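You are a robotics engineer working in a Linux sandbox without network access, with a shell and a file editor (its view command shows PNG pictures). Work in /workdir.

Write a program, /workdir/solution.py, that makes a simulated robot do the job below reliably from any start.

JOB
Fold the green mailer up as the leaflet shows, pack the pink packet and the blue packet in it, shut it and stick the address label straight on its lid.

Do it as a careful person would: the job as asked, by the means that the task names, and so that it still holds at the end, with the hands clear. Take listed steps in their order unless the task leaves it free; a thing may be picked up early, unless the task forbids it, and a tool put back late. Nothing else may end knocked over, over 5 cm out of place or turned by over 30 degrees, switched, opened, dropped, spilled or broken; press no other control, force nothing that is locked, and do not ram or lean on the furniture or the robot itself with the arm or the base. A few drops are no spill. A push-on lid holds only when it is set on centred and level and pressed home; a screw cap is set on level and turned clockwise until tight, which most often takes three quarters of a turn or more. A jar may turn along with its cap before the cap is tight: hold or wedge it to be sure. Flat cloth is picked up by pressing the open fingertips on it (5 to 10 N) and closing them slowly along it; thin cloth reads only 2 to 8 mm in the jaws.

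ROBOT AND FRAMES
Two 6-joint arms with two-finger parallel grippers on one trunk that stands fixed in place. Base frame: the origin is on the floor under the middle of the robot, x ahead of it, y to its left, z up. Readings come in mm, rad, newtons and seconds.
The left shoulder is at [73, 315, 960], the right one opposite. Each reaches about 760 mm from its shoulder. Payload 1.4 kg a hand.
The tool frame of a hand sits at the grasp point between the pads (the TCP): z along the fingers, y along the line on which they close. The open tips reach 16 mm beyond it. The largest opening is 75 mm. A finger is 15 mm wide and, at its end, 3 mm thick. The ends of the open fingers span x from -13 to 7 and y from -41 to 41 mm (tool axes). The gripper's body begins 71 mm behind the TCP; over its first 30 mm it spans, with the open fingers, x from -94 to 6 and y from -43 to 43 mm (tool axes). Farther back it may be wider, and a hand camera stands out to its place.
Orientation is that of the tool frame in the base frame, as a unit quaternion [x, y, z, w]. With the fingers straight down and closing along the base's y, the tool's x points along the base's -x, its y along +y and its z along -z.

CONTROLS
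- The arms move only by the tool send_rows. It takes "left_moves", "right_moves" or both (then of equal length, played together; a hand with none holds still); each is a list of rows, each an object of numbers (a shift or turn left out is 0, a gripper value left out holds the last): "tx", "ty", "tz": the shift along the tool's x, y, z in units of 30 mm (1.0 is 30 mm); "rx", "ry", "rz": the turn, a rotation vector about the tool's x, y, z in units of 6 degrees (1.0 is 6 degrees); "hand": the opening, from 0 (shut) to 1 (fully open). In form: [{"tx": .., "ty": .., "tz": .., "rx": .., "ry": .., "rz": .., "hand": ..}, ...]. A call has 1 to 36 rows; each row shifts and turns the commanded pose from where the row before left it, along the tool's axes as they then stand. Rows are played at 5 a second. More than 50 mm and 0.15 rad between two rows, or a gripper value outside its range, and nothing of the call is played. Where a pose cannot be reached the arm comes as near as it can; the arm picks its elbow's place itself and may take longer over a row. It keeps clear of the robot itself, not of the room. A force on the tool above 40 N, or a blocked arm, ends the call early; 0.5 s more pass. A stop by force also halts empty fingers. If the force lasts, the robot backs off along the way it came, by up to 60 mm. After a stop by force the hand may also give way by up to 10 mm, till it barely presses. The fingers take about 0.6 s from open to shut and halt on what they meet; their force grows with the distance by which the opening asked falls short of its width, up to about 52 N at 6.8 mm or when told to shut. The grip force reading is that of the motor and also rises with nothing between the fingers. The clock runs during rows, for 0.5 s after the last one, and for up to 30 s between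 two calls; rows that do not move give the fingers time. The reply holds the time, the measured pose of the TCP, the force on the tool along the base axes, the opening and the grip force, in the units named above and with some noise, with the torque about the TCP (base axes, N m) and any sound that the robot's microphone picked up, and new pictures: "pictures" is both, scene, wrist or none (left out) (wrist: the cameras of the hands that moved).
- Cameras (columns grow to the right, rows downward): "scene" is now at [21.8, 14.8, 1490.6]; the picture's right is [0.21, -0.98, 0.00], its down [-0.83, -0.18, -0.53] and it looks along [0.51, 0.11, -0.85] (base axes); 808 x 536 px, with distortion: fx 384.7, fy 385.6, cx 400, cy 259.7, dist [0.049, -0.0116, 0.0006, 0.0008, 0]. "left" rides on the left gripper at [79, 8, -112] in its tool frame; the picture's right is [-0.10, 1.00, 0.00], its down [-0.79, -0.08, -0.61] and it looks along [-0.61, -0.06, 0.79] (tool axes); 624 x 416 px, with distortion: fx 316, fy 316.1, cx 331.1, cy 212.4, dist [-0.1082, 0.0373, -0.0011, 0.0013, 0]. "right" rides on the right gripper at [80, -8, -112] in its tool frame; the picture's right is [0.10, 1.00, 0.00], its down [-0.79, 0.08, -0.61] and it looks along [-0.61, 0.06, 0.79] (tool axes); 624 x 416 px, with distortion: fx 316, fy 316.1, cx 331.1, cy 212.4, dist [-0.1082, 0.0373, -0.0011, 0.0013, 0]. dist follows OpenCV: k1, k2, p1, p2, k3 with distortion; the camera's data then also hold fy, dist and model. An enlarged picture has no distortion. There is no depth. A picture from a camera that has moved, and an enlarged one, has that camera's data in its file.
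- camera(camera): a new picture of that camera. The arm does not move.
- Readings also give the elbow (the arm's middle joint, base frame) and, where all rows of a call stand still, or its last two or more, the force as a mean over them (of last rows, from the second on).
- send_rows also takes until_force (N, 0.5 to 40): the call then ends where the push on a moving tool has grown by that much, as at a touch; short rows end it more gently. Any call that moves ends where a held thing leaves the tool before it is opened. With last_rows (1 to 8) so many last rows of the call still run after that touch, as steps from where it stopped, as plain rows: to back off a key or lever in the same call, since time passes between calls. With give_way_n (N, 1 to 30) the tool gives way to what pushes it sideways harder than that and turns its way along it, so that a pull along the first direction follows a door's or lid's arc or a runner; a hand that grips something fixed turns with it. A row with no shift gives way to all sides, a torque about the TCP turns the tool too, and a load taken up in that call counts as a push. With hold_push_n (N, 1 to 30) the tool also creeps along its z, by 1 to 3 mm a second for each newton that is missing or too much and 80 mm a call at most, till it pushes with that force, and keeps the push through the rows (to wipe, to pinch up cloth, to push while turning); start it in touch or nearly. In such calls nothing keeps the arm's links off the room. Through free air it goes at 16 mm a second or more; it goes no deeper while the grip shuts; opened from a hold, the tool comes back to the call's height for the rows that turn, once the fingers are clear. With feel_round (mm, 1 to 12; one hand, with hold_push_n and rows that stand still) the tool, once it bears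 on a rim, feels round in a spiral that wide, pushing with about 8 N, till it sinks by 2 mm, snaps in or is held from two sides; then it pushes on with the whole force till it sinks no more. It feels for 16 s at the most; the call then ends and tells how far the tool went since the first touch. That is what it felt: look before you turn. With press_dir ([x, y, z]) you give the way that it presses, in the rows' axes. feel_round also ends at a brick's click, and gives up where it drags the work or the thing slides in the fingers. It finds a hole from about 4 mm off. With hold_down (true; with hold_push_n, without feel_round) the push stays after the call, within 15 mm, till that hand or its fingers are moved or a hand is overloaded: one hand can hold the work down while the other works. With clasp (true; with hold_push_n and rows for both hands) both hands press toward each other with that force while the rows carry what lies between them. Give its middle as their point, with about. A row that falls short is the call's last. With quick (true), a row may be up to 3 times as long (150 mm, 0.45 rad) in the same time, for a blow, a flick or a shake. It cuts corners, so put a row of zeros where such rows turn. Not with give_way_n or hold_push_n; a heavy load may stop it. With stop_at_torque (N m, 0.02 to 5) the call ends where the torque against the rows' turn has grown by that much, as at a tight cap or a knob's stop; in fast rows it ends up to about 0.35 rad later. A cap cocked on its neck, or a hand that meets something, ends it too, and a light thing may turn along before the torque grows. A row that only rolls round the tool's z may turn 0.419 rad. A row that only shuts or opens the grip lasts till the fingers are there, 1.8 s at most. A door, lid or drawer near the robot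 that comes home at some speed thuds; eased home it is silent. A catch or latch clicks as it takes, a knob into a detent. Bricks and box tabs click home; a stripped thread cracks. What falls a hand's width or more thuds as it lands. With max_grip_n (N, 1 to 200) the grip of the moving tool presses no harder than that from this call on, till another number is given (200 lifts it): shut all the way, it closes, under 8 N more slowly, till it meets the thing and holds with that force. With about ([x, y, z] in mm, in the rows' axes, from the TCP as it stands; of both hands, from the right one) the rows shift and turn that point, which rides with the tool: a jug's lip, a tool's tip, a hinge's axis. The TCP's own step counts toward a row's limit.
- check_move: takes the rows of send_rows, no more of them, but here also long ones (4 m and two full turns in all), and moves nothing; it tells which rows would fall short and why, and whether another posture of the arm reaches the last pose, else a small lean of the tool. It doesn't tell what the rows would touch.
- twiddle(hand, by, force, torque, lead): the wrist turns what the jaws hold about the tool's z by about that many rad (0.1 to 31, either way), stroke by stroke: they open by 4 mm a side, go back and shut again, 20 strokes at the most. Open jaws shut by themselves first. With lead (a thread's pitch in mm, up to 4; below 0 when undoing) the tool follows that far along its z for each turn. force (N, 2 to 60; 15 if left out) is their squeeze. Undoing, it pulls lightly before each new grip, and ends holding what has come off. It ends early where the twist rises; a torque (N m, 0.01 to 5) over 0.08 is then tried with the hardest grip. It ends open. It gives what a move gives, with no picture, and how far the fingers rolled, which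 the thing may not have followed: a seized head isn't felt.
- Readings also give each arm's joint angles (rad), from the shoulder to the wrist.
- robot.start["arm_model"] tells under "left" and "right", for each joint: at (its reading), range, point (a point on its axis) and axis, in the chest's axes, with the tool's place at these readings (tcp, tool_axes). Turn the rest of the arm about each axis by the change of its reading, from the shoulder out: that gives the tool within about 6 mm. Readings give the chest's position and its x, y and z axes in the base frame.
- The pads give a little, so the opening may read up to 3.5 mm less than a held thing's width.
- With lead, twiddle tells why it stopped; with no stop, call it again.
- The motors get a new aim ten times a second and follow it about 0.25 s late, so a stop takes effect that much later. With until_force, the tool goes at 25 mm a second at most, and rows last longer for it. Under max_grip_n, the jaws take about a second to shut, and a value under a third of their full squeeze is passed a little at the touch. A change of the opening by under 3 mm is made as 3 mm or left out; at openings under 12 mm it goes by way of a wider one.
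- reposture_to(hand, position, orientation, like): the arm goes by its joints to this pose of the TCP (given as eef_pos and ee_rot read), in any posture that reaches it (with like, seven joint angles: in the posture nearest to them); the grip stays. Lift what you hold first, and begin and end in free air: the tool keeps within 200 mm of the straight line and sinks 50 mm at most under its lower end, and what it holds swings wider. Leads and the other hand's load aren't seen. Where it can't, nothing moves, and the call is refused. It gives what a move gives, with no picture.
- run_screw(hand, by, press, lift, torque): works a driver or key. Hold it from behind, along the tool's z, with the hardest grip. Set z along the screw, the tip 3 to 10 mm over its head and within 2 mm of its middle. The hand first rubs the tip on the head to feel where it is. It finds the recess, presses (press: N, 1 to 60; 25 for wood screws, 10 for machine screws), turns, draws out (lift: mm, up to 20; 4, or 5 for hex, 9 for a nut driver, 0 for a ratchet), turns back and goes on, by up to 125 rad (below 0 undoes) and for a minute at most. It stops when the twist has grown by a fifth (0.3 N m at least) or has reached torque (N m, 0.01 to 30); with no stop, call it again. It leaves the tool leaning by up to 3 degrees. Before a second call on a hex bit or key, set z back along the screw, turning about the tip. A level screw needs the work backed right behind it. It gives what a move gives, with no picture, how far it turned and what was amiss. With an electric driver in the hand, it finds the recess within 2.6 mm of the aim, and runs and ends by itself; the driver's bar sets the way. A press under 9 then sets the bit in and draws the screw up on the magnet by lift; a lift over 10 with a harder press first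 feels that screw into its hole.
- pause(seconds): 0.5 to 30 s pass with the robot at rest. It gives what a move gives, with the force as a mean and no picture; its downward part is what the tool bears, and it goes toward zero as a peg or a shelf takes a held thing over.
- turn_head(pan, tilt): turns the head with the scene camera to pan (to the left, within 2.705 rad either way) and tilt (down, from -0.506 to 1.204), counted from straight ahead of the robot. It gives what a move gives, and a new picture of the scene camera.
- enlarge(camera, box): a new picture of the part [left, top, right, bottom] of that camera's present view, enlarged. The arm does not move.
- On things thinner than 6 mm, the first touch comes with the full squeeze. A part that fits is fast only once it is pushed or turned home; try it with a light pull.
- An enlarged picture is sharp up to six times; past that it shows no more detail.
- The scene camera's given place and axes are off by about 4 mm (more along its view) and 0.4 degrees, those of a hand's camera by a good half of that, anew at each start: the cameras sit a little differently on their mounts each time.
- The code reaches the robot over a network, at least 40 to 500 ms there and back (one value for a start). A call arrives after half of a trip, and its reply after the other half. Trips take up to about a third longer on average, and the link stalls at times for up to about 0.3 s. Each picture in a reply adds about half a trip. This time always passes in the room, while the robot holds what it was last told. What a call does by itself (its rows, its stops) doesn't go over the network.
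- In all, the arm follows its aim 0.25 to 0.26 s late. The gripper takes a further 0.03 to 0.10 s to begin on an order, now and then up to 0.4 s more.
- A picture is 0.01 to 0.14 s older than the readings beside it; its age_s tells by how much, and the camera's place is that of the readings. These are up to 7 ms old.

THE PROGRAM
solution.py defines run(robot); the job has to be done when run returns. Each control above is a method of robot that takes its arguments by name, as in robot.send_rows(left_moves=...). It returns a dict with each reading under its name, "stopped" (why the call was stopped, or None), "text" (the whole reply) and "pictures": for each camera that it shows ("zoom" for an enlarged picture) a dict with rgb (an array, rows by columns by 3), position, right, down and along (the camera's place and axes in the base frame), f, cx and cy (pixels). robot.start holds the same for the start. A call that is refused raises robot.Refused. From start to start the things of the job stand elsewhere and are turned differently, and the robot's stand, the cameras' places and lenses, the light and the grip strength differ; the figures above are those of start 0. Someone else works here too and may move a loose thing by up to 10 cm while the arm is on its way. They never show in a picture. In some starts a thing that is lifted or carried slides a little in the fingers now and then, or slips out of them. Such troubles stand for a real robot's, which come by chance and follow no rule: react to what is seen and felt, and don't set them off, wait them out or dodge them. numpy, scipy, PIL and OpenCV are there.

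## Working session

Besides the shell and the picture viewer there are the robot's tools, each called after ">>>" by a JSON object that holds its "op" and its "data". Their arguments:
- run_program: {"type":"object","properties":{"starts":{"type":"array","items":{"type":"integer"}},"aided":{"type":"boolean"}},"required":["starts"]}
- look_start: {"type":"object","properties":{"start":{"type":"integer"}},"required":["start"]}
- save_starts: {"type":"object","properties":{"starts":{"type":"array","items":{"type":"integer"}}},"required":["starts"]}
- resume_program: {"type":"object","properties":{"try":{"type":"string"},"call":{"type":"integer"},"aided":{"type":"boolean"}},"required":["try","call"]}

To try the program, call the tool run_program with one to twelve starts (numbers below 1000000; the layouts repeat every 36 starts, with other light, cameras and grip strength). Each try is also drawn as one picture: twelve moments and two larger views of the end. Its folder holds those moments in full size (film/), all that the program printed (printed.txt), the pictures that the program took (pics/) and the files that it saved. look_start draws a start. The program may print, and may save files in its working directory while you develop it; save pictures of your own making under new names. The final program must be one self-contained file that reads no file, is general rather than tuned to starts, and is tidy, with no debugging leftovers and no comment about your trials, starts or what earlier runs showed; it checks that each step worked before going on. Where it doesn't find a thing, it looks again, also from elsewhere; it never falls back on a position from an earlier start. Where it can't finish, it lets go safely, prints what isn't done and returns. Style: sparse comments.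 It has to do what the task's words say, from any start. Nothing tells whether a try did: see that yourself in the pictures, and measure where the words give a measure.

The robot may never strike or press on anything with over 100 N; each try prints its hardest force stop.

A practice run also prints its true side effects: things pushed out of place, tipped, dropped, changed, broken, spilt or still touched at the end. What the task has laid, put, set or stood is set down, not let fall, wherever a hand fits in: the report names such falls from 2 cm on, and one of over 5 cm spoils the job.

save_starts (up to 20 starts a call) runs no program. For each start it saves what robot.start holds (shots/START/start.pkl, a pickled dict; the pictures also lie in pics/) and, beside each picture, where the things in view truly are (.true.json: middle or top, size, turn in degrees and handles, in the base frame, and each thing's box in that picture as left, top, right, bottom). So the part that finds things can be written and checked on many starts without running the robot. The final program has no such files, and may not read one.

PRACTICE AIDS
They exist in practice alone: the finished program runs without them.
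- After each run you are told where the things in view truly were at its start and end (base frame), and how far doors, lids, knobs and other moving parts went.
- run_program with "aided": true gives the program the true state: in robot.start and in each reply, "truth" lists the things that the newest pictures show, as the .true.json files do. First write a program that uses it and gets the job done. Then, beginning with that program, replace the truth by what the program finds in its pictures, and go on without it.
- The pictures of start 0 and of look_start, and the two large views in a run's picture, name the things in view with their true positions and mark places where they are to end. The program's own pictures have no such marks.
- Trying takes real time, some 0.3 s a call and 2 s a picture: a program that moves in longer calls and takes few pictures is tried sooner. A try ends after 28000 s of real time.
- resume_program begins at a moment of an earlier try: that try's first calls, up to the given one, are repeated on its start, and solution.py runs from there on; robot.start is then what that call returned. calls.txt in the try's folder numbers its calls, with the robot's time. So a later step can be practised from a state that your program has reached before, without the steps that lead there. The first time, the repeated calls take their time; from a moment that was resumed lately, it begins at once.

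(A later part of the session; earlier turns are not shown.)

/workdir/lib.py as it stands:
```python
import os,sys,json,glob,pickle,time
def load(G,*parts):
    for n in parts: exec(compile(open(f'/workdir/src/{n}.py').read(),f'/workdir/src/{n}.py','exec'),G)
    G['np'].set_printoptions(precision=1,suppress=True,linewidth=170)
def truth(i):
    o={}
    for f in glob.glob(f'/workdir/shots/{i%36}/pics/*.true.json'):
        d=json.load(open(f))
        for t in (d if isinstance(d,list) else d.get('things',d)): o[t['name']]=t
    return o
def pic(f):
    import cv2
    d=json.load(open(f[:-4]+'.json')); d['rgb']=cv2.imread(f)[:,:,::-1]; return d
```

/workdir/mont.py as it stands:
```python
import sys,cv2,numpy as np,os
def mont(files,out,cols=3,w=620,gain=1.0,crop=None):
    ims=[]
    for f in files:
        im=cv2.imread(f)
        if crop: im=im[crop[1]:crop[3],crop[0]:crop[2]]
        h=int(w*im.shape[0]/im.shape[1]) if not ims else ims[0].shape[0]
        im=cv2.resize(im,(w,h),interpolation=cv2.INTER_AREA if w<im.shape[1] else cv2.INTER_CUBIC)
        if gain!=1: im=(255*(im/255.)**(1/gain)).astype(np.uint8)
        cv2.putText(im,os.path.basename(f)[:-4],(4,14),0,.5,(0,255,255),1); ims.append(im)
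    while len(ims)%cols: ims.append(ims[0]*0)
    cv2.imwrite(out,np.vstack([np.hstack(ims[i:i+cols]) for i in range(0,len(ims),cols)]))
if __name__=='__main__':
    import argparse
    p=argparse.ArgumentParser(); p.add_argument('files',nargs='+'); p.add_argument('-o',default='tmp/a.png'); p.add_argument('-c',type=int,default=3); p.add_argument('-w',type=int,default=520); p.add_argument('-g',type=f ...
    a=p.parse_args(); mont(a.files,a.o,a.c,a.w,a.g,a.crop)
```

```bash
cd /workdir && cat src/pack.py src/arrange.py
```

```text
FINGERTIP = [(0, -90, 90), (0, -20, 25), (0, -20, 20)]


def fingertip(arm, point, yaw=0.0, pitch=0.0, roll=0.0):
    """Shut fingers on a point, with the wrist right above it as far as the arm reaches."""
    out = point - arm.shoulder
    R = attitude(math.degrees(math.atan2(out[1], out[0])), pitch + np.interp(math.hypot(*out[:2]), [430, 650], [10, 50]), roll)
    return Touch(posed(R @ turn(UP, yaw), point), near=25)


def packet_grip(pose, pitch, opening=0.0):
    return Touch(pose @ posed(attitude(0, pitch), [6 * sin(pitch), 0, 5 * abs(sin(pitch)) - 4]), opening, on=("base", ("inner", -1), ("outer", -1)))


class Carrier(Surveyor):
    """Carries the packets."""

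    def rake(self, colour):
        """Draw a packet that can't be gripped where it lies toward the open, with a fingertip on its far half."""
        start = self.loose[colour]
        arm = self.hand(-start[1, 3])
        goal = self.place[:2, 3] if self.in_box(start) else [400, arm.side * max(260, 240 + arm.side * self.place[1, 3])]
        way, length = unit([*goal - start[:2, 3], 0]), min(70, math.dist(goal, start[:2, 3]))
        top = apply(start, [22 * np.sign(-way @ start[:3, 0]), 0, 9])
        ends = top, top + length * way
        self.furnish(colour)
        lean = self.plan(f"reach the {colour} packet", lambda *s: [self.stage({arm: fingertip(arm, point, *s)}) for point in ends], FINGERTIP)
        self.furnish()
        first, last = (fingertip(arm, point, *lean)._replace(force=pull * way - 4 * UP) for point, pull in zip(ends, (0, 2)))
        self.press({arm: first})
        self.glide({arm: last}, step=6)
        self.leave(arm, 40 * UP)
        self.rest(arm)

    def carry(self, colour, course, ranges, plan):
        """Take the packet low over the table and through the poses that course(*settings) gives, and set it down at the last."""
        start = self.find(colour)
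        lift = 80 if self.in_box(start) else 26

        def touches(side, taken, laid, pitch, *settings):
            first = start @ frame(turn(UP, taken))
            poses = [first, shifted(first, lift * UP)] + [T @ frame(turn(UP, laid)) for T in course(*settings)]
            grips = [packet_grip(T, pitch, 52) for T in poses]
            ends = [grips[0]._replace(opening=68), grips[-1]._replace(opening=57)]
            return [backed(ends[0], -45 * ends[0].pose[:3, 2]), ends[0], *grips[1:], ends[1], backed(ends[1], -75 * ends[1].pose[:3, 2])]

        def stages(side, *settings):
            return [self.stage({self.hand(side): touch}) for touch in touches(side, *settings)]

        def twist(way):
            side, taken, laid = way
            middle = [liked for liked, _, _ in ranges]
            return sum(abs(self.hand(side).solve(t.pose)[5]) for t in touches(*way, 0, *middle)[1::3]) + 3 * (side * start[1, 3] > 0)

        self.furnish(colour)
        ways = sorted(((side, taken, laid) for side in (-1, 1) for taken in (0, 180) for laid in (0, 180)), key=twist)[:3]
        try:
            settings = plan(f"carry the {colour} packet", stages, [(15, -35, 50)] + ranges, ways=ways)
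        except NoRoom:
            self.rake(colour)
            raise
        arm, (above, around, *held, opened, clear) = self.hand(settings[0]), touches(*settings)
        self.furnish()
        self.rest(self.hand(arm.side))
        self.travel(arm, above)
        self.settle(arm, tries=2)
        view = self.hand_view(arm)
        seen, score = match(view, packet_clues(colour), start, range(-30, 31, 3), 40, 2)
        self.noted("hover", colour, view, seen, score)
        if score < 0.25 or gap(seen, start)[0] > 14:
            raise Failed(f"the {colour} packet was moved")
        self.glide({arm: around}, step=8)
        self.hold(arm, 1, 0, max_grip_n=6)
        for i, touch in enumerate(held):
            if not 12 < arm.opening < 56:
                raise Failed(f"the {colour} packet is not in the fingers")
            try:
                self.glide({arm: touch._replace(opening=0)}, step=7 if touch is held[-1] else 15)
                if len(held) - i in (2, 3):
                    self.settle(arm, tries=3)
            except Failed:
                self.glide(*[{arm: passed._replace(opening=0)} for passed in [around, *held[:i]][::-1]], step=10)
                raise
        kept = arm.opening > 12
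        self.snap("set", arm.name)
        self.noted("set", arm.miss())
        self.hold(arm, 2, opened.opening / WIDEST)
        self.glide({arm: clear}, step=10, max_grip_n=200)
        self.loose[colour] = course(*settings[4:])[-1]
        self.furnish()
        self.rest()
        self.find(colour)
        if not kept:
            raise Failed(f"the {colour} packet slipped from the fingers")

    def in_box(self, pose, width=88):
        return self.angles["inner", 1] > 80 and (np.abs(apply(inverse(self.place) @ pose, PACKET)[:, :2]) < [width, 66]).all()
HOLDS = np.array([(u, v, CARD + 1) for u, v in symmetric([(112, -88), (155, 0), (112, 88), (102, 188)]) + [(0, -95), (0, 262)]])
LID_HOLDS = np.array([(-64, 10, 66), (64, 10, 66)])
MIDDLE = np.array([0.0, 55.0, 0.0])
FRONT = [(-88, -59, 0), (88, -59, 0)]
DETOUR = [(0, -70, 30), (0, -90, 90), (0, -30, 30)]
SPOT = [(0, -1, 70), (0, -190, 190), (0, -45, 45)]


def gripping(u, v, direction, camera=1):
    """Fingers flat on both faces of the unfolded blank, their tips at (u, v)."""
    return aimed([u, v, CARD / 2], [cos(direction), sin(direction), 0], [camera * sin(direction), -camera * cos(direction), 0])


def lying(x, y, yaw):
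    return posed(turn(UP, yaw), [x, y, TABLE], MIDDLE)


def bearings(place):
    return np.r_[apply(place, MIDDLE)[:2], heading(place)]


def between(one, two, share):
    change = bearings(two) - bearings(one)
    return lying(*bearings(one) + share * np.r_[change[:2], (change[2] + 180) % 360 - 180])


class Arranger(Carrier):
    """Brings the mailer to where there is room to work on it."""

    def spot(self, beyond, y, yaw):
        """A place that far beyond the nearest one at which the mailer faces the robot and lies well on the table."""
        place = frame(turn(UP, yaw - 90), [365, y, TABLE])
        return shifted(place, [beyond + max(0, 18 - self.on_table(apply(place, FRONT)).min()), 0, 0])

    def course(self, goal, leeway, begun):
        """The turn and the places by which the flat blank gets past the fixed things to about the goal. A begun turn is kept up."""
        self.furnish(*PACKETS)
        room, points, found = self.room, thinned(self.card(np.eye(4)), 12), []
        self.furnish()
        start, end = bearings(self.place), bearings(goal)
        for swing in np.array([0, -360]) + (end[2] - start[2]) % 360:
            legs = math.ceil(max(abs(swing) / 38, np.linalg.norm(end[:2] - start[:2]) / 130, 1))
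            line = np.linspace(start, [*end[:2], start[2] + swing], legs + 1)

            def misfit(x):
                stops = line + np.r_[NONE, x].reshape(-1, 3)
                along = [lying(*p + share * (q - p)) for p, q in zip(stops, stops[1:]) for share in (0.3, 0.65, 1)]
                lack = [np.r_[20 - room.distances(apply(place, points))[len(TRUNK.solids):], 95 - self.on_table(apply(place, MIDDLE))] for place in along]
                lack.append(18 - self.on_table(apply(along[-1], FRONT)))
                return np.r_[np.maximum(np.concatenate(lack), 0), x * np.r_[[0.04, 0.04, 1] * (legs - 1), np.array([1.5, 0.7, 3]) / leeway]]

            if abs(swing - begun) < (120 if begun else 250):
                for nearer in (0, 25, 50):
                    fit = least_squares(misfit, np.tile([-nearer, 0.0, 0.0], legs), x_scale=30, max_nfev=25, ftol=0.01)
                    found.append((fit.cost + 20 * legs, swing, [lying(*stop) for stop in line[1:] + fit.x.reshape(-1, 3)]))
        self.noted("course", found)
        return min(found, key=lambda f: f[0])[1:]

    def clear_way(self, places):
        """Set aside the packets that lie where the blank will pass or where the hands will work."""
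        swept = [self.card(between(p, q, share)) for p, q in zip([self.place, *places], places) for share in (0, 0.25, 0.5, 0.75, 1)]
        work = apply(places[-1], Chart((-225, -60), (226, 240), 15, 0).points.reshape(-1, 3))
        taken, corner = thinned(np.concatenate([*swept, work]), 10), inverse(self.table)
        for colour in sorted(self.loose.keys() & PACKETS, key=lambda name: -self.loose[name][1, 3]):
            self.furnish(colour)
            room = self.room
            self.furnish()

            def free(pose):
                return (np.abs(apply(inverse(pose), taken)[:, :2]) - [41, 25]).max(1).min()

            def fitness(pose):
                edge = apply(pose, Shape(PACKET).points)
                near = min(room.distances(edge).min() - 10, self.on_table(edge).min(), pose[0, 3] - 285, 28)
                return min(free(pose), 60) + 3 * near - 0.05 * gap(pose, self.loose[colour])[0]

            if free(self.loose[colour]) < 12:
                grid = Chart((-570, -200), (-280, -60), 18, 9).points.reshape(-1, 3)
                aside = max((self.table @ frame(None, point) for point in grid), key=fitness)
                if free(aside) > free(self.loose[colour]) + 15:
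                    self.carry(colour, lambda yaw: [aside @ frame(turn(UP, yaw), height * UP) for height in (26, -2)], [(0, -20, 20)], self.plan)

    def drag(self, goal):
        """Slide the mailer under two fingertips; the one that goes the farther presses the harder."""
        places = [between(self.place, goal, share) for share in np.linspace(0, 1, 11)]
        holds, spacing = (LID_HOLDS, 100) if self.angles["lid"] == 90 else (HOLDS, 230)
        tracks = np.array([apply(place, holds) for place in places]).transpose(1, 0, 2)
        speeds = np.gradient(tracks, axis=1) + 1e-3

        def hands(k, one, two, *leans):
            out = {}
            for arm, i, lean in zip(self.arms, (one, two), (leans[:3], leans[3:])):
                push = np.clip(16 * np.linalg.norm(speeds[i]) / np.linalg.norm(speeds[[one, two]], axis=(1, 2)).max(), 6, 13)
                out[arm] = fingertip(arm, tracks[i, k], *lean)._replace(force=push * (0.5 * unit(speeds[i, k]) - UP))
            return out

        def still(touches, height, pressing=0):
            return {arm: backed(t, height * UP, force=t.force * UP * pressing) for arm, t in touches.items()}

        def stages(*settings):
            return [self.stage(hands(k, *settings), place=places[k]) for k in (0, 5, 10)] + [
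                self.stage(still(hands(k, *settings), 0, 1), place=places[k]) for k in (0, 10)]

        def awkwardness(pair):
            reach = [np.linalg.norm((tracks[i] - arm.shoulder)[:, :2], axis=1) for i, arm in zip(pair, self.arms)]
            return np.abs(np.subtract(reach, 350)).max(1).sum() + 2 * max(0, 290 - tracks[pair, :, 0].min())

        usable = [i for i, track in enumerate(tracks) if self.on_table(track).min() > 15 and (holds[i, 1] >= 0 or self.angles["front"] < 4)]
        pairs = sorted(((i, j) for i in usable for j in usable if np.linalg.norm(holds[i] - holds[j]) > spacing), key=awkwardness)
        settings = self.plan("slide the blank", stages, FINGERTIP * 2, ways=pairs[:3])
        steps = [hands(k, *settings) for k in range(len(places))]
        for arm, touch in still(steps[0], 30).items():
            self.travel(arm, touch)
        self.glance()
        self.glide(still(steps[0], 0), still(steps[0], 0, 0.5), still(steps[0], 0, 1), *steps,
                   still(steps[-1], 0, 1), still(steps[-1], 0, 0.5), still(steps[-1], 0), still(steps[-1], 50))
        self.place = between(self.place, goal, 0.85)
        self.rest()
        self.look()

    def arrange(self, goal, leeway=3):
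        swing = 0
        for _ in range(12):
            swing, places = self.course(goal, leeway, swing)
            self.clear_way(places)
            distance, angle = gap(self.place, places[-1])
            if distance < 12 and angle < 0.09:
                return
            try:
                self.drag(places[0])
            except NoRoom:
                self.drag(between(self.place, places[0], 0.45))
        raise Failed("the blank does not slide into place")

    def lay_out(self):
        """Turn the blank to face the robot and touch it with each hand, which tells how far the fingertips stand from their camera."""
        self.furnish(*PACKETS)
        _, spot = self.best(lambda *s: [self.stage({}, place=self.spot(*s))], [(12, -1, 70), SPOT[1], (5, -45, 45)], [(0, -140, 0)])
        self.arrange(self.spot(*spot))
        for arm in self.arms:
            touch = fingertip(arm, apply(self.place, [-60 * arm.side, 0, CARD]))._replace(force=-6 * UP)
            self.press({arm: touch})
            self.glance()
            self.contacts.append((arm, arm.loaded))
            self.leave(arm, 40 * UP)
            self.rest(arm)
        self.adjust()

    def front_grip(self, place, angles, u, slant, side=1):
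        pose = place @ panel_pose("front", {**self.angles, **angles}) @ gripping(side * u, -82, 90 + side * slant, side)
        return Touch(pose, at=apply(inverse(pose) @ place, [side * u, -59, 0]), on=("front", ("front ear", side)))

    def grasp(self, arm, touch, away, opening=40, check=None):
        self.approach(arm, backed(touch, NONE, opening=opening), away, check)
        self.hold(arm, 1, 0, max_grip_n=200)
        if not 1.0 < arm.opening < 5.0:
            raise Failed(f"the {arm.name} hand did not get hold of the card")

    def slid(self, goal, side, u, slant, *detour):
        places = [lying(*bearings(between(self.place, goal, share)) + sin(180 * share) * np.array(detour or 0)) for share in np.linspace(0, 1, 5)]
        return [self.stage({self.hand(side): self.front_grip(place, {}, u, slant, side)}, place=place) for place in places]

    def slide(self, goal, side, *grip):
        arm, (first, *later) = self.hand(side), self.slid(goal, side, *grip)
        self.grasp(arm, first.hands[arm], 60 * UP, 30, self.glance)
        self.glide(*[stage.hands for stage in later])
        self.settle(arm)
        self.place = goal

    def bring(self, goal):
        """Move the mailer: under the fingertips while it is flat or shut, else by its front wall."""
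        if self.angles["front"] < 60 or self.angles["lid"] == 90:
            return self.arrange(goal, 1)
        side, *grip = self.plan("move the box", partial(self.slid, goal), [(0, -40, 40), (0, -25, 40), *DETOUR], ways=[(1,), (-1,)])
        self.slide(goal, side, *grip)
        self.leave(self.hand(side), 65 * UP, 24)
        self.rest()
        self.look()

    def prepare(self, what, make, ranges, others=(), ways=((),)):
        """Plan a step, after moving the mailer if there is more room for the step elsewhere."""
        def elsewhere(*settings):
            self.place = self.spot(*settings[-3:])
            stages, self.place = [self.stage({}), *make(*settings[:-3])], here
            return stages

        here, (least, settings) = self.place, self.best(make, ranges, others, ways)
        if least < 1:
            guesses = [(*guess, 0, y, 0) for y in (110, -110) for guess in ([liked for liked, _, _ in ranges], *others)]
            better, moved = self.best(elsewhere, ranges + SPOT, [(*settings[-len(ranges):], 0, here[1, 3], heading(here) + 90), *guesses], ways)
            self.noted("elsewhere", what, least, better, moved[-3:])
            if better > max(least + 3, -4):
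                self.bring(self.spot(*moved[-3:]))
                least, settings = self.best(make, ranges, [moved[-3 - len(ranges):-3]], ways)
        return self.approved(what, make, least, settings)
```

```bash
cd /workdir && cat src/dev3.py; cat show.sh tmp/step.sh; ls runs | grep 091
```

```text
import os, pickle, sys, io, zlib, time, glob, traceback
np.set_printoptions(precision=1, suppress=True, linewidth=190)
STEPSNAP=0; LOG=None; DRY=False; T0=time.time(); NSNAP=[0]; TRUTH={}
def log(*a):
    global LOG
    LOG = LOG or open('log.txt', 'w'); _print(*a, file=LOG, flush=True)
_print=print
NAMES={'front wall':'front','back wall':'back','lid':'lid','tuck flap':'tuck'}
for _w,_s in(('right',1),('left',-1)):
    for _a,_b in(('front ear',)*2,('back ear',)*2,('lid wing','wing'),('outer wall','outer'),('wall top','top'),('inner wall','inner')): NAMES[f'{_w} {_a}']=(_b,_s)
def short(k): return k if isinstance(k,str) else 'LR'[k[1]>0]+''.join(w[0] for w in k[0].split())
def true_angles(): return {v:TRUTH['green mailer '+k]['now'] for k,v in NAMES.items() if 'green mailer '+k in TRUTH}
def where(n):
    t=TRUTH.get(n); return f"{[round(c) for c in t['centre']]} {t['yaw']:.0f}"+(f" tilt {t['tilt']}" if t.get('tilt') else '') if t else '-'
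def mine(T): return f"{[round(c) for c in T[:3,3]]} {heading(T):.0f}"
def told(est=None):
    o=[]
    for k,v in sorted(true_angles().items(),key=lambda kv:short(kv[0])):
        off=est is not None and abs(est[k]-v)>3.5
        if off or abs(v)>1.5 and abs(v-90)>3: o.append('%s=%.0f'%(short(k),v)+('(%.0f)'%est[k] if off else ''))
    return ' '.join(o)
def save(tag,rgb,pts=()):
    im=np.nan_to_num(rgb)[:,:,::-1].astype(np.uint8).copy()
    for p in pts: cv2.circle(im,tuple(int(round(k)) for k in p),1,(0,0,255))
    cv2.imwrite(f's{NSNAP[0]:03d}_{tag}.jpg',im); NSNAP[0]+=1; return 's%03d'%(NSNAP[0]-1)
def snap(b,tag,cam='scene'):
    if cam=='scene':
        x,y=b.wide.project(apply(b.place,[0,20,50])); r=b.robot.enlarge(camera=cam,box=[int(x-150),int(y-110),int(x+150),int(y+90)]); cam='zoom'
    else: r=b.robot.camera(camera=cam)
    log('*',save(tag,r['pictures'][cam]['rgb']),tag,where('green mailer'),told(),'open',[a.opening for a in b.arms]); return r
def trace(b,arm,t,miss,extra): log('    ',arm.name[0],'miss',miss,'F',t.axes@t.force,'extra',extra[:t.free],'read',-t.axes@arm.force); STEPSNAP and b.snap('g',arm.name)
def worst(make,settings,room):
    w={}
    for i,st in enumerate(make(*settings)):
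        for k,v in margins(st,room).items():
            if v<float(os.environ.get("SHOW",6)) and v<w.get(k,(99,))[0]: w[k]=(round(v),i)
    return w
def planned(b,what,make,s):
    w=worst(make,s,b.room); log('  plan',what,np.array(s).round().astype(int).tolist(),w); b.drawn(what,make(*s))
    for a in b.arms:
        m,i=w.get(a.name+' joints',(9,0))
        if m<0: log('    joints',a.name,np.round(a.solve(make(*s)[i].hands[a].pose),2).tolist())
class Until(BaseException): pass
def noted(b,what,*a):
    if what=='route':
        if a[1]>12: log('  route',a[0].name,'%.0f'%a[1],[int(i) for i in a[2]])
    elif what in('find','hover'):
        n,v,T,sc=a; k=n.split()[0]; log(' ',what,save(what,v.rgb,v.project(apply(T,Shape(SOLIDS[k],pitch=8).points))),n,mine(T),'%.2f'%sc,'true',where('address label' if k=='label' else k+' packet'))
    elif what in('look','glance'):
        v,F=a; log(' ',what,save(what,v.rgb,v.project(contour(v.eye,F.place,F.angles)[0])),F.agreed,F.missed,mine(F.place),'true',where('green mailer'),told(F.angles))
    elif what=='sighting':
        v,F=a; d=gap(F.place,b.place); log('     sight',save(what,v.rgb,v.project(contour(v.eye,F.place,F.angles)[0])),F.agreed,F.missed,'%.1f %.1f'%(d[0],np.degrees(d[1])))
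    elif what=='adjusted': r=a[0][len(b.errors):].reshape(-1,6); log('  adjusted max %.1f'%np.abs(b.errors).max(),'rms',np.sqrt((r**2).mean(1)))
    elif what=='course': log('  course',[(round(c),[bearings(p).round().astype(int).tolist() for p in ps]) for c,_,ps in sorted(a[0],key=lambda f:f[0])][:1])
    elif what=='failed': log('FAILED',a[0]); b.snap('failed')
    elif what=='step':
        b.nstep=getattr(b,'nstep',-1)+1; checkpoint(b,a[0])
        if UNTIL and UNTIL in a[0]: raise Until
    else: log(' ',what,*[np.round(x) if not isinstance(x,str) else x for x in a])
Mover.snap=snap; Mover.trace=trace; Mover.planned=planned; Mover.noted=noted; Mover.drawn=lambda *a:None
_take=Body.take
def take(self,reply):
    odd=[l for l in reply['text'].split('\n') if not l.startswith(('t:','left_','right_','chest','head pan','taken','stops so far')) and not('joints allow' in l and '[0.0, 0.0]' not in l and '[0.0, -0.0]' not in l) and 'times;' not in l]
    if odd and reply.get('t'): log('!!',reply.get('t'),' | '.join(odd)[:300])
    return _take(self,reply)
Body.take=take
class Counted:
    def __init__(self,robot,n=0): self._r,self._n=robot,n; self.start,self.Refused=robot.start,robot.Refused
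    def __getattr__(self,name):
        f=getattr(self._r,name)
        def call(**k):
            if os.path.exists('/workdir/tmp/STOP') or time.time()-T0>LIMIT: raise Until
            self._n+=1; r=f(**k)
            if r.get('pictures') and r.get('truth'): TRUTH.clear(); TRUTH.update({t['name']:t for t in r['truth']})
            return r
        return call
class _P(pickle.Pickler):
    def persistent_id(self,o):
        if isinstance(o,Counted): return 'robot'
        if isinstance(o,type) and globals().get(o.__name__) is o and o.__module__ in(Body.__module__,Touch.__module__): return o.__name__
def checkpoint(b,name):
    f=io.BytesIO(); keep=b.reply,b.wide.rgb; b.reply={k:v for k,v in b.reply.items() if k!='pictures'}; b.seen=None; b.wide.rgb=np.zeros(b.wide.rgb.shape,bool)
    _P(f).dump(b); b.reply,b.wide.rgb=keep
    pickle.dump((b.robot._n,zlib.compress(f.getvalue())),open(f'ck_{b.nstep}.pkl','wb'))
    log('==',b.nstep,name,'| call',b.robot._n,'t',b.reply.get('t'),'real %.0f cpu %.0f'%(time.time()-T0,time.process_time()))
def restore(robot,path):
    n,blob=pickle.load(open(path,'rb')); robot=Counted(robot,n)
    class U(pickle.Unpickler):
        def persistent_load(self,k): return robot if k=='robot' else globals()[k]
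    b=U(io.BytesIO(zlib.decompress(blob))).load(); b.nstep-=1; b.tries=Counter(); b.furnish(); return b
def fix(b): pass
def run(robot):
    globals().update(print=lambda *a:None,T0=time.time())
    try:
        if RESUME:
            S=os.getcwd().split('start')[1]; r,k=RESUME.get(S) or RESUME['']; b=restore(robot,glob.glob(f'/workdir/runs/{r:03d}_start{S}/ck_{k}.pkl')[0]); fix(b)
        else: b=Worker(Counted(robot))
        b.work(); log('DONE t',b.reply.get('t'),'real %.0f cpu %.0f'%(time.time()-T0,time.process_time())); b.snap('done'); log(*[n+' '+where(n) for n in('address label','pink packet','blue packet')])
    except Until: log('UNTIL')
    except Failed as e: log('GAVE UP',e)
    except Exception: log('CRASH',traceback.format_exc()[-1500:])
    if not DRY: robot.turn_head(pan=2.5,tilt=0)
# show.sh RUN START FROM [TO] [all]: log of steps FROM..TO
awk -v a=$3 -v b=${4:-$3} '/^==/{n=$2} n>=a&&n<=b' /workdir/runs/$(printf %03d $1)_start$2/log.txt | grep -v '^!! [0-9.]* stops so far[^|]*$' | ( [ -n "$5" ] && cat || grep -v "^     [lr] miss" ) | sed 's/stops so far[^|]*| //; s/; the commanded pose is now.*//' | cut -c1-${W:-200}
# step.sh RUN START "name": the log of all steps with that name
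awk -v p="$3" '/^==/{on=index($0,p)} on' /workdir/runs/$(printf %03d $1)_start$2/log.txt
091_start37
091_start38
091_start39
091_start41
091_start42
091_start45
091_start46
091_start62
091_start63
091_start65
091_start66
091_start83
```

```bash
cd /workdir && sh show.sh 91 39 4 6 all; echo ------; sh show.sh 91 83 3 9
```

```text
== 4 raise the front wall | call 150 t 296.7 real 511 cpu 13
  plan raise the front wall [55, 7, 26, -25, 32, 0, 49] {'right trunk': (5, 0)}
  glance s054 239 9 [383, -60, 740] -94 true [379, -60, 741] -94 front=11
     r miss [ 0.7 -2.1  1.7] F [2.1 0.  0. ] extra [0.2] read [ 3.   0.6 -0.1]
     r miss [-0.1 -2.3  1.5] F [3.6 0.1 0. ] extra [0.1] read [2.9 0.6 2.9]
     r miss [ 3.4 -4.7  2.9] F [3.6 0.1 0. ] extra [0.6] read [ 4.2 -0.6  2.1]
     r miss [ 6.  -7.1  2.8] F [3.6 0.1 0. ] extra [1.5] read [ 3.9 -2.3  0.8]
     r miss [ 3.6 -7.3  3. ] F [3.6 0.1 0. ] extra [2.] read [ 4.5 -6.6 -1.6]
     r miss [-11.5  -6.2   4. ] F [3.6 0.1 0. ] extra [0.5] read [3.  1.2 2.6]
     r miss [-12.2  -6.3   4.3] F [3.6 0.1 0. ] extra [-1.1] read [ 0.7 -1.3 -1.8]
     r miss [-8.  -6.4  5.5] F [3.6 0.1 0. ] extra [-2.2] read [ 2.  -0.7 -1.8]
     r miss [ 1.8 -4.5  6.2] F [4.6 0.3 0. ] extra [-2.] read [0.8 1.6 0.9]
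     r miss [ 0.9 -4.3  6. ] F [4.6 0.3 0. ] extra [-1.8] read [ 5.1 -0.9 -2. ]
     r miss [ 2.1 -3.   5.8] F [4.6 0.3 0. ] extra [-1.5] read [ 5.3 -0.  -1.3]
     r miss [-0.3 -4.   6.2] F [4.6 0.3 0. ] extra [-1.5] read [ 4.3  0.  -2.4]
     r miss [ 0.2 -3.3  6.2] F [4.6 0.3 0. ] extra [-1.5] read [ 3.1  0.4 -0.5]
     r miss [ 1.9 -2.6  5.9] F [9.  0.7 0. ] extra [-0.7] read [ 8.9  2.1 -0.7]
     r miss [ 4.3 -2.2  5.9] F [9.7 0.7 0. ] extra [1.2] read [14.6  1.7 -2.9]
     r miss [ 1.7 -3.   6.2] F [9.7 0.7 0. ] extra [2.] read [13.7  0.7 -0.2]
     r miss [ 4.2 -2.5  5.5] F [9.7 0.7 0. ] extra [3.7] read [17.9  2.  -2.4]
     r miss [-1.5 -3.1  5. ] F [9.7 0.7 0. ] extra [3.1] read [13.   1.8 -0.7]
* s055 front [379, -60, 741] -94 Lfe=-70 Rfe=-70 front=159 open [0.0, 32.0]
  look s056 428 0 [383, -60, 740] -94 true [379, -60, 741] -94 Rfe=-41
== 5 raise the back wall | call 185 t 368.1 real 664 cpu 16
  plan raise the back wall [-5, 25, 39, 100, 30, 50, 12, 184, 15] {'left table': (5, 5), 'left room': (2, 6)}
  plan break the back crease [37, 9, 78] {}
  glance s057 303 10 [383, -60, 740] -94 true [379, -60, 741] -94 Lfe=-41 Rfe=-41 front=95
     r miss [-0.5  1.3  0.5] F [ 1.5 -0.   0. ] extra [-0.2] read [ 1.3  2.9 -2.4]
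     r miss [2.1 0.8 0.4] F [ 2.2 -0.   0. ] extra [0.4] read [ 3.9 -0.9 -1. ]
     r miss [2.3 0.8 0.8] F [ 2.2 -0.   0. ] extra [1.] read [ 3.6 -0.6 -0.9]
     r miss [-1.7 -0.3  0. ] F [ 2.2 -0.   0. ] extra [0.7] read [ 3.  -0.1 -0.9]
     r miss [-0.3 -1.  -0.4] F [ 2.2 -0.   0. ] extra [0.6] read [ 5.2  0.4 -2.9]
     r miss [ 0.3 -1.9 -1.5] F [ 2.2 -0.   0. ] extra [0.7] read [ 4.9 -1.1 -2.3]
* s058 broken [407, -64, 791] -94 tilt 57 Lfe=-41 Lo=3 Rfe=-41 back=56 front=48 open [0.0, 2.1]
* s059 lifted [233, -39, 862] -60 tilt 52 Lfe=-41 Rfe=-41 back=33 front=58 open [0.0, 2.2]
  route left 37 [0, 2, 1]
FAILED the left hand did not get hold of the card
* s060 failed [369, -56, 742] -93 Lfe=-41 Lo=5 Lt=2 Rfe=-41 back=21 front=96 open [0.0, 2.1]
  look s061 220 173 [390, -59, 740] -93 true [366, -59, 762] -92 tilt 20 Lfe=-41 Rfe=-41(-33)
  look s062 224 170 [390, -58, 740] -93 true [366, -59, 762] -92 tilt 20 Lfe=-41 Rfe=-41(-32)
  look s063 221 173 [390, -58, 740] -93 true [366, -59, 762] -92 tilt 20 Lfe=-41 Rfe=-41(-32) front=88(112)
  look s064 189 111 [390, -54, 740] -92 true [366, -59, 762] -92 tilt 20 Lfe=-41 Rfe=-41(-26) back=20(86) front=88(108)
  look s065 263 153 [390, -58, 740] -93 true [366, -59, 762] -92 tilt 20 Lfe=-41 Rfe=-41(-27) back=20(-6) front=88(113)
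  look s066 186 65 [390, -55, 740] -93 true [366, -59, 762] -92 tilt 20 Lfe=-41 Rbe=1(55) Rfe=-41(-17) back=20(-11) front=88(109)
== 6 fold the left back ear | call 236 t 470.1 real 910 cpu 29
  elsewhere fold an ear -22.0 -22.0 [  0. -55.  -3.]
  plan fold an ear [25, -30, -47, -9, 34, 37, -1, 80] {'card table': (-22, 0), 'left table': (-9, 0), 'left fingers': (-22, 0), 'left card': (-2, 4), 'right card': (3, 4)}
FAILED there is no room to fold an ear
* s067 failed [366, -59, 762] -92 tilt 20 Lfe=-41 Rfe=-41 back=20 open [0.0, 74.7]
!! 484.2 right hand out of reach, approached as far as the arm can: row 7 (row 7: joint 4 at its end (1 is at the shoulder); short by 4.0 mm and 0.0 rad)
  look s068 216 186 [390, -57, 740] -93 true [366, -59, 762] -92 tilt 20 Lfe=-41 Rfe=-41(-28)
  look s069 217 186 [390, -57, 740] -93 true [366, -59, 762] -92 tilt 20 Lfe=-41 Rfe=-41(-28)
  look s070 217 188 [390, -57, 740] -93 true [366, -59, 762] -92 tilt 20 Lfe=-41 Rfe=-41(-28) front=88(111)
  look s071 198 125 [390, -63, 740] -92 true [366, -59, 762] -92 tilt 20 Lfe=-41 Rfe=-41 back=20(-6) front=88(115)
  look s072 236 176 [390, -57, 740] -93 true [366, -59, 762] -92 tilt 20 Lfe=-41 Rbe=1(62) Rfe=-41(-27) back=20(-6) front=88(112)
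  look s073 189 61 [390, -55, 740] -93 true [366, -59, 762] -92 tilt 20 Lfe=-41 Rbe=1(55) Rfe=-41(-16) back=20(-11) front=88(109)
------
== 3 raise the front wall | call 119 t 263.7 real 466 cpu 11
  plan raise the front wall [44, 0, 22, -25, 30, -1, 23] {'right trunk': (5, 0), 'right fingers': (6, 0)}
  glance s045 229 9 [371, -142, 740] -100 true [377, -141, 741] -100 front=12
* s046 front [377, -141, 741] -100 Lfe=-70 Rfe=-70 front=159 open [0.0, 31.9]
  look s047 432 0 [371, -143, 740] -100 true [377, -141, 742] -100 Rfe=-41 front=95
== 4 raise the back wall | call 155 t 340.4 real 627 cpu 15
  elsewhere raise the back wall -26.0 5.0 [  -1. -153.    4.]
  plan move the box [1, 0, 0, 0, 0, 0] {}
  glance s048 240 23 [371, -142, 740] -100 true [377, -141, 742] -100 Lfe=-41 Rfe=-41 front=95
  look s049 436 1 [364, -153, 740] -86 true [370, -151, 742] -86 Rfe=-41 front=95
  plan raise the back wall [-5, 24, 26, 100, 28, 50, 4, 189, 13] {'left table': (5, 5)}
  plan break the back crease [40, 7, 92] {}
  glance s050 321 14 [364, -153, 740] -86 true [370, -151, 742] -86 Lfe=-41 Rfe=-41 front=95
* s051 broken [398, -150, 792] -85 tilt 57 Lo=2 Rfe=-41 back=57 front=47 open [0.0, 2.0]
* s052 lifted [242, -132, 867] -60 tilt 48 Lfe=-41 Rfe=-41 back=27 front=58 open [0.0, 2.0]
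!! 441.0 stopped in row 10 (left hand): the force on the tool passed its limit at 47 N (the readings are from after the stop)
FAILED a hand was stopped
* s053 failed [281, -171, 819] -73 tilt 28 Lfe=-41 Lw=15 Rfe=-41 back=27 front=74 open [1.7, 2.0]
  look s054 355 27 [282, -176, 740] -74 true [286, -173, 750] -74 tilt 8 Rfe=-41(-35) front=76(85)
== 5 raise the back wall | call 212 t 456.9 real 908 cpu 42
  elsewhere raise the back wall -57.0 5.0 [  -0. -157.    6.]
  plan move the box [1, 27, 35, -9, 3, -3] {}
  glance s055 290 8 [282, -174, 740] -75 true [286, -173, 750] -74 tilt 8 Lfe=-33 Rfe=-41(-35) back=24(14) front=76(85)
  look s056 246 190 [377, -154, 740] -83 true [364, -151, 763] -83 tilt 20 Rfe=-41(-26) front=78(101)
  look s057 249 187 [377, -154, 740] -83 true [364, -151, 763] -83 tilt 20 Rfe=-41(-26) front=78(101)
  look s058 247 188 [377, -154, 740] -83 true [364, -151, 763] -83 tilt 20 Lfe=-33 Rfe=-41(-27) front=78(101)
  look s059 56 274 [472, -69, 740] 150 true [364, -151, 763] -83 tilt 20 Lfe=-33(-38) Rfe=-41(-35) front=78(86)
  look s060 56 255 [487, -180, 740] 47 true [364, -151, 763] -83 tilt 20 Lfe=-33 Rfe=-41 back=24 front=78(83)
  look s061 153 69 [377, -149, 740] -83 true [364, -151, 763] -83 tilt 20 Lfe=-33(-39) Rfe=-41(-26) back=24(19) front=78(101)
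FAILED the mailer is not to be seen
* s062 failed [364, -151, 763] -83 tilt 20 Rfe=-41 front=78 open [0.0, 0.0]
  look s063 263 173 [378, -158, 740] -83 true [364, -151, 763] -83 tilt 20 Rbe=1(-11) Rfe=-41(-30) front=78(101)
  look s064 263 173 [378, -158, 740] -83 true [364, -151, 763] -83 tilt 20 Rbe=1(-11) Rfe=-41(-30) front=78(101)
  look s065 262 174 [378, -158, 740] -83 true [364, -151, 763] -83 tilt 20 Lfe=-33 Rfe=-41(-29) front=78(101)
  look s066 55 275 [472, -69, 740] 150 true [364, -151, 763] -83 tilt 20 Lfe=-33(-38) Rfe=-41(-35) front=78(86)
  look s067 52 258 [489, -182, 740] 46 true [364, -151, 763] -83 tilt 20 Lfe=-33 Rfe=-41(-45) back=24(8) front=78(85)
  look s068 155 36 [377, -149, 740] -83 true [364, -151, 763] -83 tilt 20 Lfe=-33(-40) Rfe=-41(-25) back=24(85) front=78(101)
== 6 fold the left back ear | call 259 t 543.0 real 1047 cpu 66
  plan fold an ear [41, -30, -42, -15, 28, 27, 2, 94] {'left fingers': (5, 1)}
  glance s069 152 204 [367, -153, 740] -80 true [359, -151, 741] -84 Rfe=-40(-30) back=23(65) front=82(99)
FAILED the mailer was moved
* s070 failed [359, -151, 741] -84 Rfe=-40 back=23 front=82 open [0.0, 0.0]
  look s071 313 103 [354, -153, 740] -84 true [359, -151, 742] -84 Rfe=-40 front=82
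== 7 raise the back wall | call 268 t 568.3 real 1086 cpu 71
  elsewhere raise the back wall 0.0 5.0 [  -1. -137.    5.]
  plan move the box [1, 0, 0, 0, 0, 0] {}
  glance s072 138 83 [352, -153, 740] -84 true [359, -151, 742] -84 Lfe=-33 Rfe=-40(-36) back=23(59) front=82
  look s073 327 108 [354, -144, 740] -84 true [360, -142, 742] -84 Rfe=-40 front=84
  plan raise the back wall [-4, 26, 14, 100, 29, 35, 11, 185, 15] {'left trunk': (1, 5), 'left table': (5, 5)}
  plan break the back crease [43, 3, 97] {'card room': (-1, 1)}
  glance s074 185 96 [353, -143, 740] -84 true [360, -142, 742] -84 Lfe=-33 Rfe=-40 back=23(60) front=84
!! 626.1 the left forearm leant on something, up to 9 N
!! 627.0 the left forearm leant on something, up to 5 N
!! 627.7 the left forearm leant on something, up to 5 N
!! 629.1 the left forearm leant on something, up to 5 N
* s075 broken [386, -139, 791] -84 tilt 57 Lbe=6 Lfe=-33 Lo=4 Lw=5 Rfe=-40 Ro=2 back=57 front=48 lid=4 open [0.0, 2.0]
!! 643.3 the left forearm leant on something, up to 16 N | stopped in row 6 (left hand): the arm was blocked (forearm on something outside)
FAILED the left arm was stopped on its way
* s076 failed [360, -141, 742] -84 tilt 1 Lfe=-33 Rfe=-40 back=22 front=83 open [0.0, 2.0]
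  look s077 437 2 [354, -143, 740] -84 true [360, -141, 742] -84 Rfe=-40 front=83
== 8 raise the back wall | call 314 t 660.4 real 1295 cpu 93
  plan raise the back wall [-4, 26, 15, 100, 29, 37, 10, 185, 17] {'left trunk': (3, 5)}
  plan break the back crease [41, 3, 104] {'card room': (-3, 0)}
  glance s078 264 23 [354, -142, 740] -84 true [360, -141, 742] -84 Lfe=-33 Rfe=-40 back=22 front=83
* s079 broken [387, -138, 791] -83 tilt 56 Lfe=-33 Lo=3 Lw=4 Rfe=-40 back=56 front=49 open [0.0, 2.0]
* s080 lifted [235, -125, 880] -69 tilt 49 Lfe=-33 Rfe=-40 back=24 front=60 open [0.0, 2.0]
!! 707.6 stopped in row 9 (left hand): the force on the tool passed its limit at 40 N (the readings are from after the stop)
FAILED the left arm was stopped on its way
* s081 failed [359, -144, 742] -84 Lfe=-33 Rfe=-40 back=22 front=83 open [0.0, 2.0]
  look s082 438 1 [353, -145, 740] -84 true [359, -144, 741] -84 Rfe=-40 front=83
== 9 raise the back wall | call 350 t 725.9 real 1414 cpu 100
  elsewhere raise the back wall 1.0 5.0 [  -1. -153.    5.]
  plan move the box [1, 0, 0, 0, -9, -2] {'card room': (4, 0)}
  glance s083 223 7 [353, -145, 740] -84 true [359, -144, 741] -84 Lfe=-33 Rfe=-40 back=22 front=83
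  look s084 439 1 [363, -151, 740] -85 true [368, -149, 742] -85 Rfe=-40 front=81
  plan raise the back wall [-5, 27, 19, 100, 30, 47, 5, 189, 13] {'left table': (5, 5)}
  plan break the back crease [40, 5, 92] {}
  glance s085 263 23 [363, -150, 740] -85 true [368, -149, 742] -85 Lfe=-33 Rfe=-40 back=20 front=81
* s086 broken [396, -147, 791] -85 tilt 56 Lo=3 Lw=4 Rfe=-40 back=55 front=49 open [0.0, 2.0]
* s087 lifted [242, -128, 880] -65 tilt 49 Lfe=-33 Rfe=-40 back=23 front=59 open [0.0, 2.0]
!! 818.8 the left wrist leant on something, up to 18 N
FAILED the left hand did not get hold of the card
* s088 failed [357, -140, 742] -84 tilt 1 Lfe=-41 Rfe=-40 back=21 front=84 open [0.0, 2.3]
  look s089 438 2 [351, -142, 740] -84 true [357, -140, 741] -84 Rfe=-40 front=83
GAVE UP five tries to raise the back wall have failed
```

```bash
cd /workdir && ls runs/091_start83 | grep -v '^ck\|^s0' ; ls runs/091_start83/film; python3 mont.py runs/091_start83/s052_lifted.jpg runs/091_start83/s053_failed.jpg runs/091_start39/s059_lifted.jpg runs/091_start39/s060_failed.jpg -c 2 -w 700; grep -i leaflet runs/091_start83/printed.txt runs/091_start83/*.txt | head
```

```text
calls.txt
film
film.png
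log.txt
pics
printed.txt
solution.py
00_0s.png
01_36s.png
02_62s.png
03_100s.png
04_133s.png
05_192s.png
06_247s.png
07_391s.png
08_481s.png
09_671s.png
10_791s.png
11_843s.png
```

View /workdir/tmp/a.png

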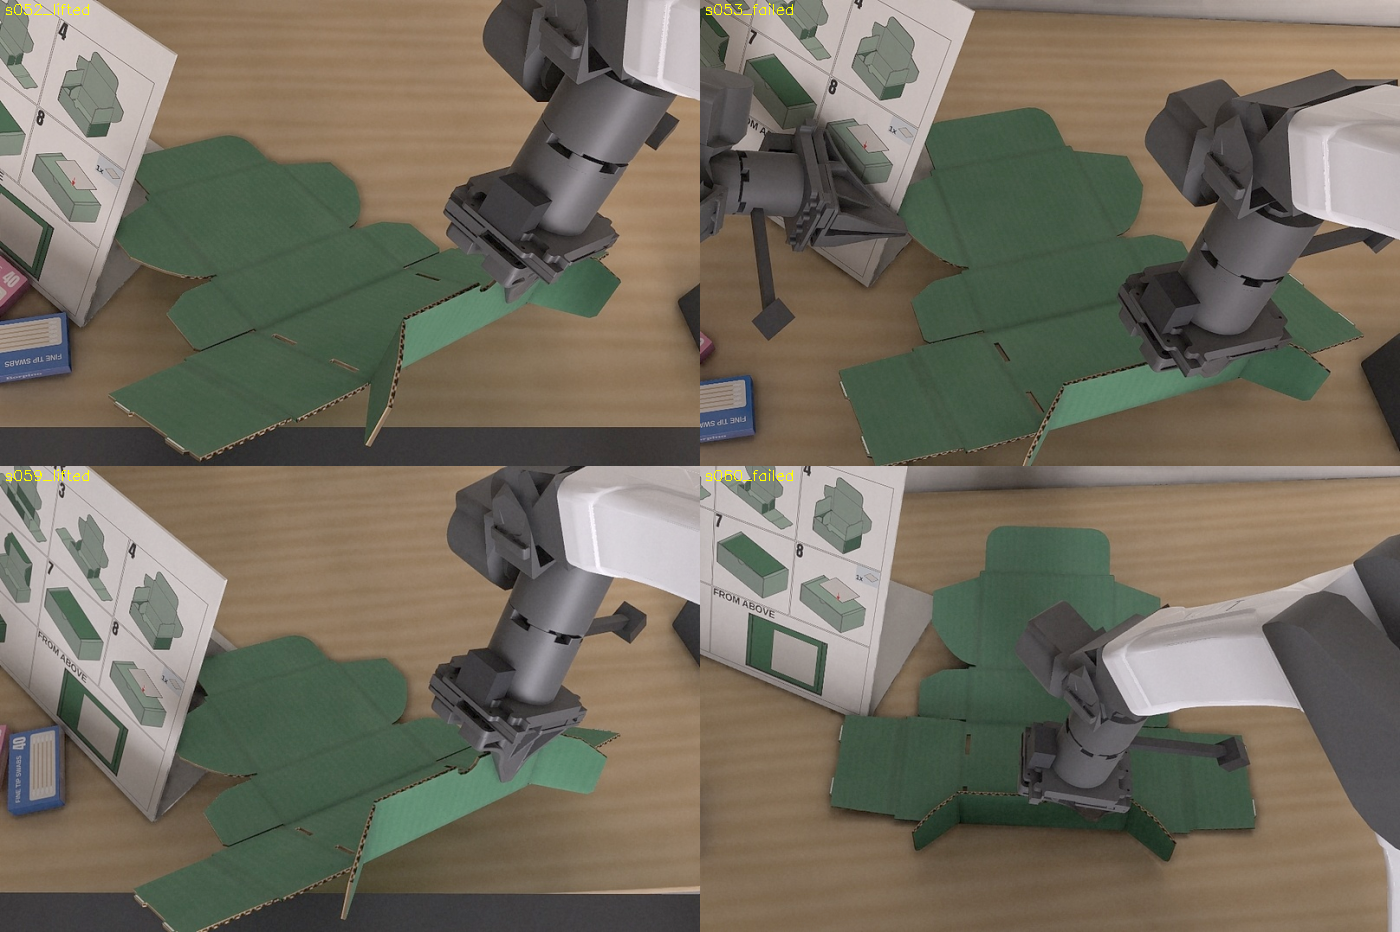

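```bash
cd /workdir && cat ck.py | head -40; python3 - <<'E'
import json,glob
for k in range(36):
    t=json.load(open(glob.glob(f'shots/{k}/pics/*scene*.true.json')[0]))
    t=t if isinstance(t,list) else t.get('things',t)
    d={x['name']:x for x in t}
    l=[v for n,v in d.items() if 'leaflet' in n]
    f=[v for n,v in d.items() if 'feeder' in n]
    print(k,[(x['centre'],x['yaw'],x['size']) for x in l],[( [round(c) for c in x['centre']],round(x['yaw'])) for x in f])
E
```

```text
"""exec-able: B(run,start,ck) gives the worker of a checkpoint"""
import sys,os; sys.path.insert(0,'/workdir')
os.environ['OMP_NUM_THREADS']=os.environ['OPENBLAS_NUM_THREADS']='1'
from lib import load,truth,pic
load(globals(),*'core blank shape plan sight mover survey pack arrange fold lid label main dev3'.split())
log=print; UNTIL=None; LIMIT=1e9
class _R: start=None; Refused=Exception
def B(run,start,ck): return restore(_R(),f'/workdir/runs/{run:03d}_start{start}/ck_{ck}.pkl')
def zoom_of(run,start,snap):
    """the program's picture that a snap was drawn on"""
    import glob
    d=f'/workdir/runs/{run:03d}_start{start}'; s=cv2.imread(glob.glob(f'{d}/s{snap:03d}_*')[0]); best=None
    from PIL import Image
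    for f in sorted(glob.glob(d+'/pics/*.png')):
        if Image.open(f).size==s.shape[1::-1]:
            e=np.abs(cv2.GaussianBlur(cv2.imread(f),(0,0),.7)[::3,::3].astype(int)-s[::3,::3]).mean()
            if best is None or e<best[0]: best=e,f
    return pic(best[1])
def overlay(v,place,angles,k=1):
    im=cv2.resize(np.nan_to_num(v.rgb)[:,:,::-1].astype(np.uint8),None,fx=k,fy=k); P,N,_=contour(v.eye,place,angles); o,px=v.edges(P,N,7)
    for p,ok in zip(v.project(P),np.abs(o)<4.3*px): cv2.circle(im,tuple(int(round((c+.5)*k-.5)) for c in p),1,(255,255,0) if ok else (0,0,255),-1)
    q=v.project(P)*k; a,b=np.maximum(q.min(0)-25,0).astype(int),(q.max(0)+25).astype(int); return im[a[1]:b[1],a[0]:b[0]]
def side_by_side(*ims):
    h=max(i.shape[0] for i in ims); cv2.imwrite('/workdir/tmp/a.png',np.hstack([np.pad(i,((0,h-i.shape[0]),(0,4),(0,0))) for i in ims]))
def hand_pic(b,arm,run,start,snap):
    """a hand's picture as a View; sets the arm's joints from it"""
    p=zoom_of(run,start,snap); s=pickle.load(open(f'/workdir/shots/{start%36}/start.pkl','rb')); n=arm.name
    cam=inverse(frame(Rotation.from_quat(s[n+'_ee_rot']).as_matrix(),s[n+'_eef_pos']))@View(s['pictures'][n],np.eye(4)).pose
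    arm.read=View(p,np.eye(4)).pose@inverse(cam); arm.q=arm.aim=arm.joints_for(arm.read); arm.lead=np.zeros(6)
    return View(p,arm.pose@arm.mount@inverse(arm.read))
0 [] []
1 [] []
2 [] []
3 [] [([454, -435, 777], -70)]
4 [] [([476, -450, 777], -72)]
5 [] []
6 [] []
7 [] [([464, -416, 777], -98)]
8 [] []
9 [] []
10 [] []
11 [] []
12 [] []
13 [] []
14 [] []
15 [] []
16 [] [([427, -301, 777], -78)]
17 [] []
18 [] []
19 [] [([473, -360, 777], -90)]
20 [] []
21 [] []
22 [] []
23 [] []
24 [] []
25 [] []
26 [] []
27 [] [([419, -390, 777], -124)]
28 [] []
29 [] [([475, -435, 777], -71)]
30 [] []
31 [] []
32 [] []
33 [] []
34 [] []
35 [] [([488, -371, 777], -121)]
```

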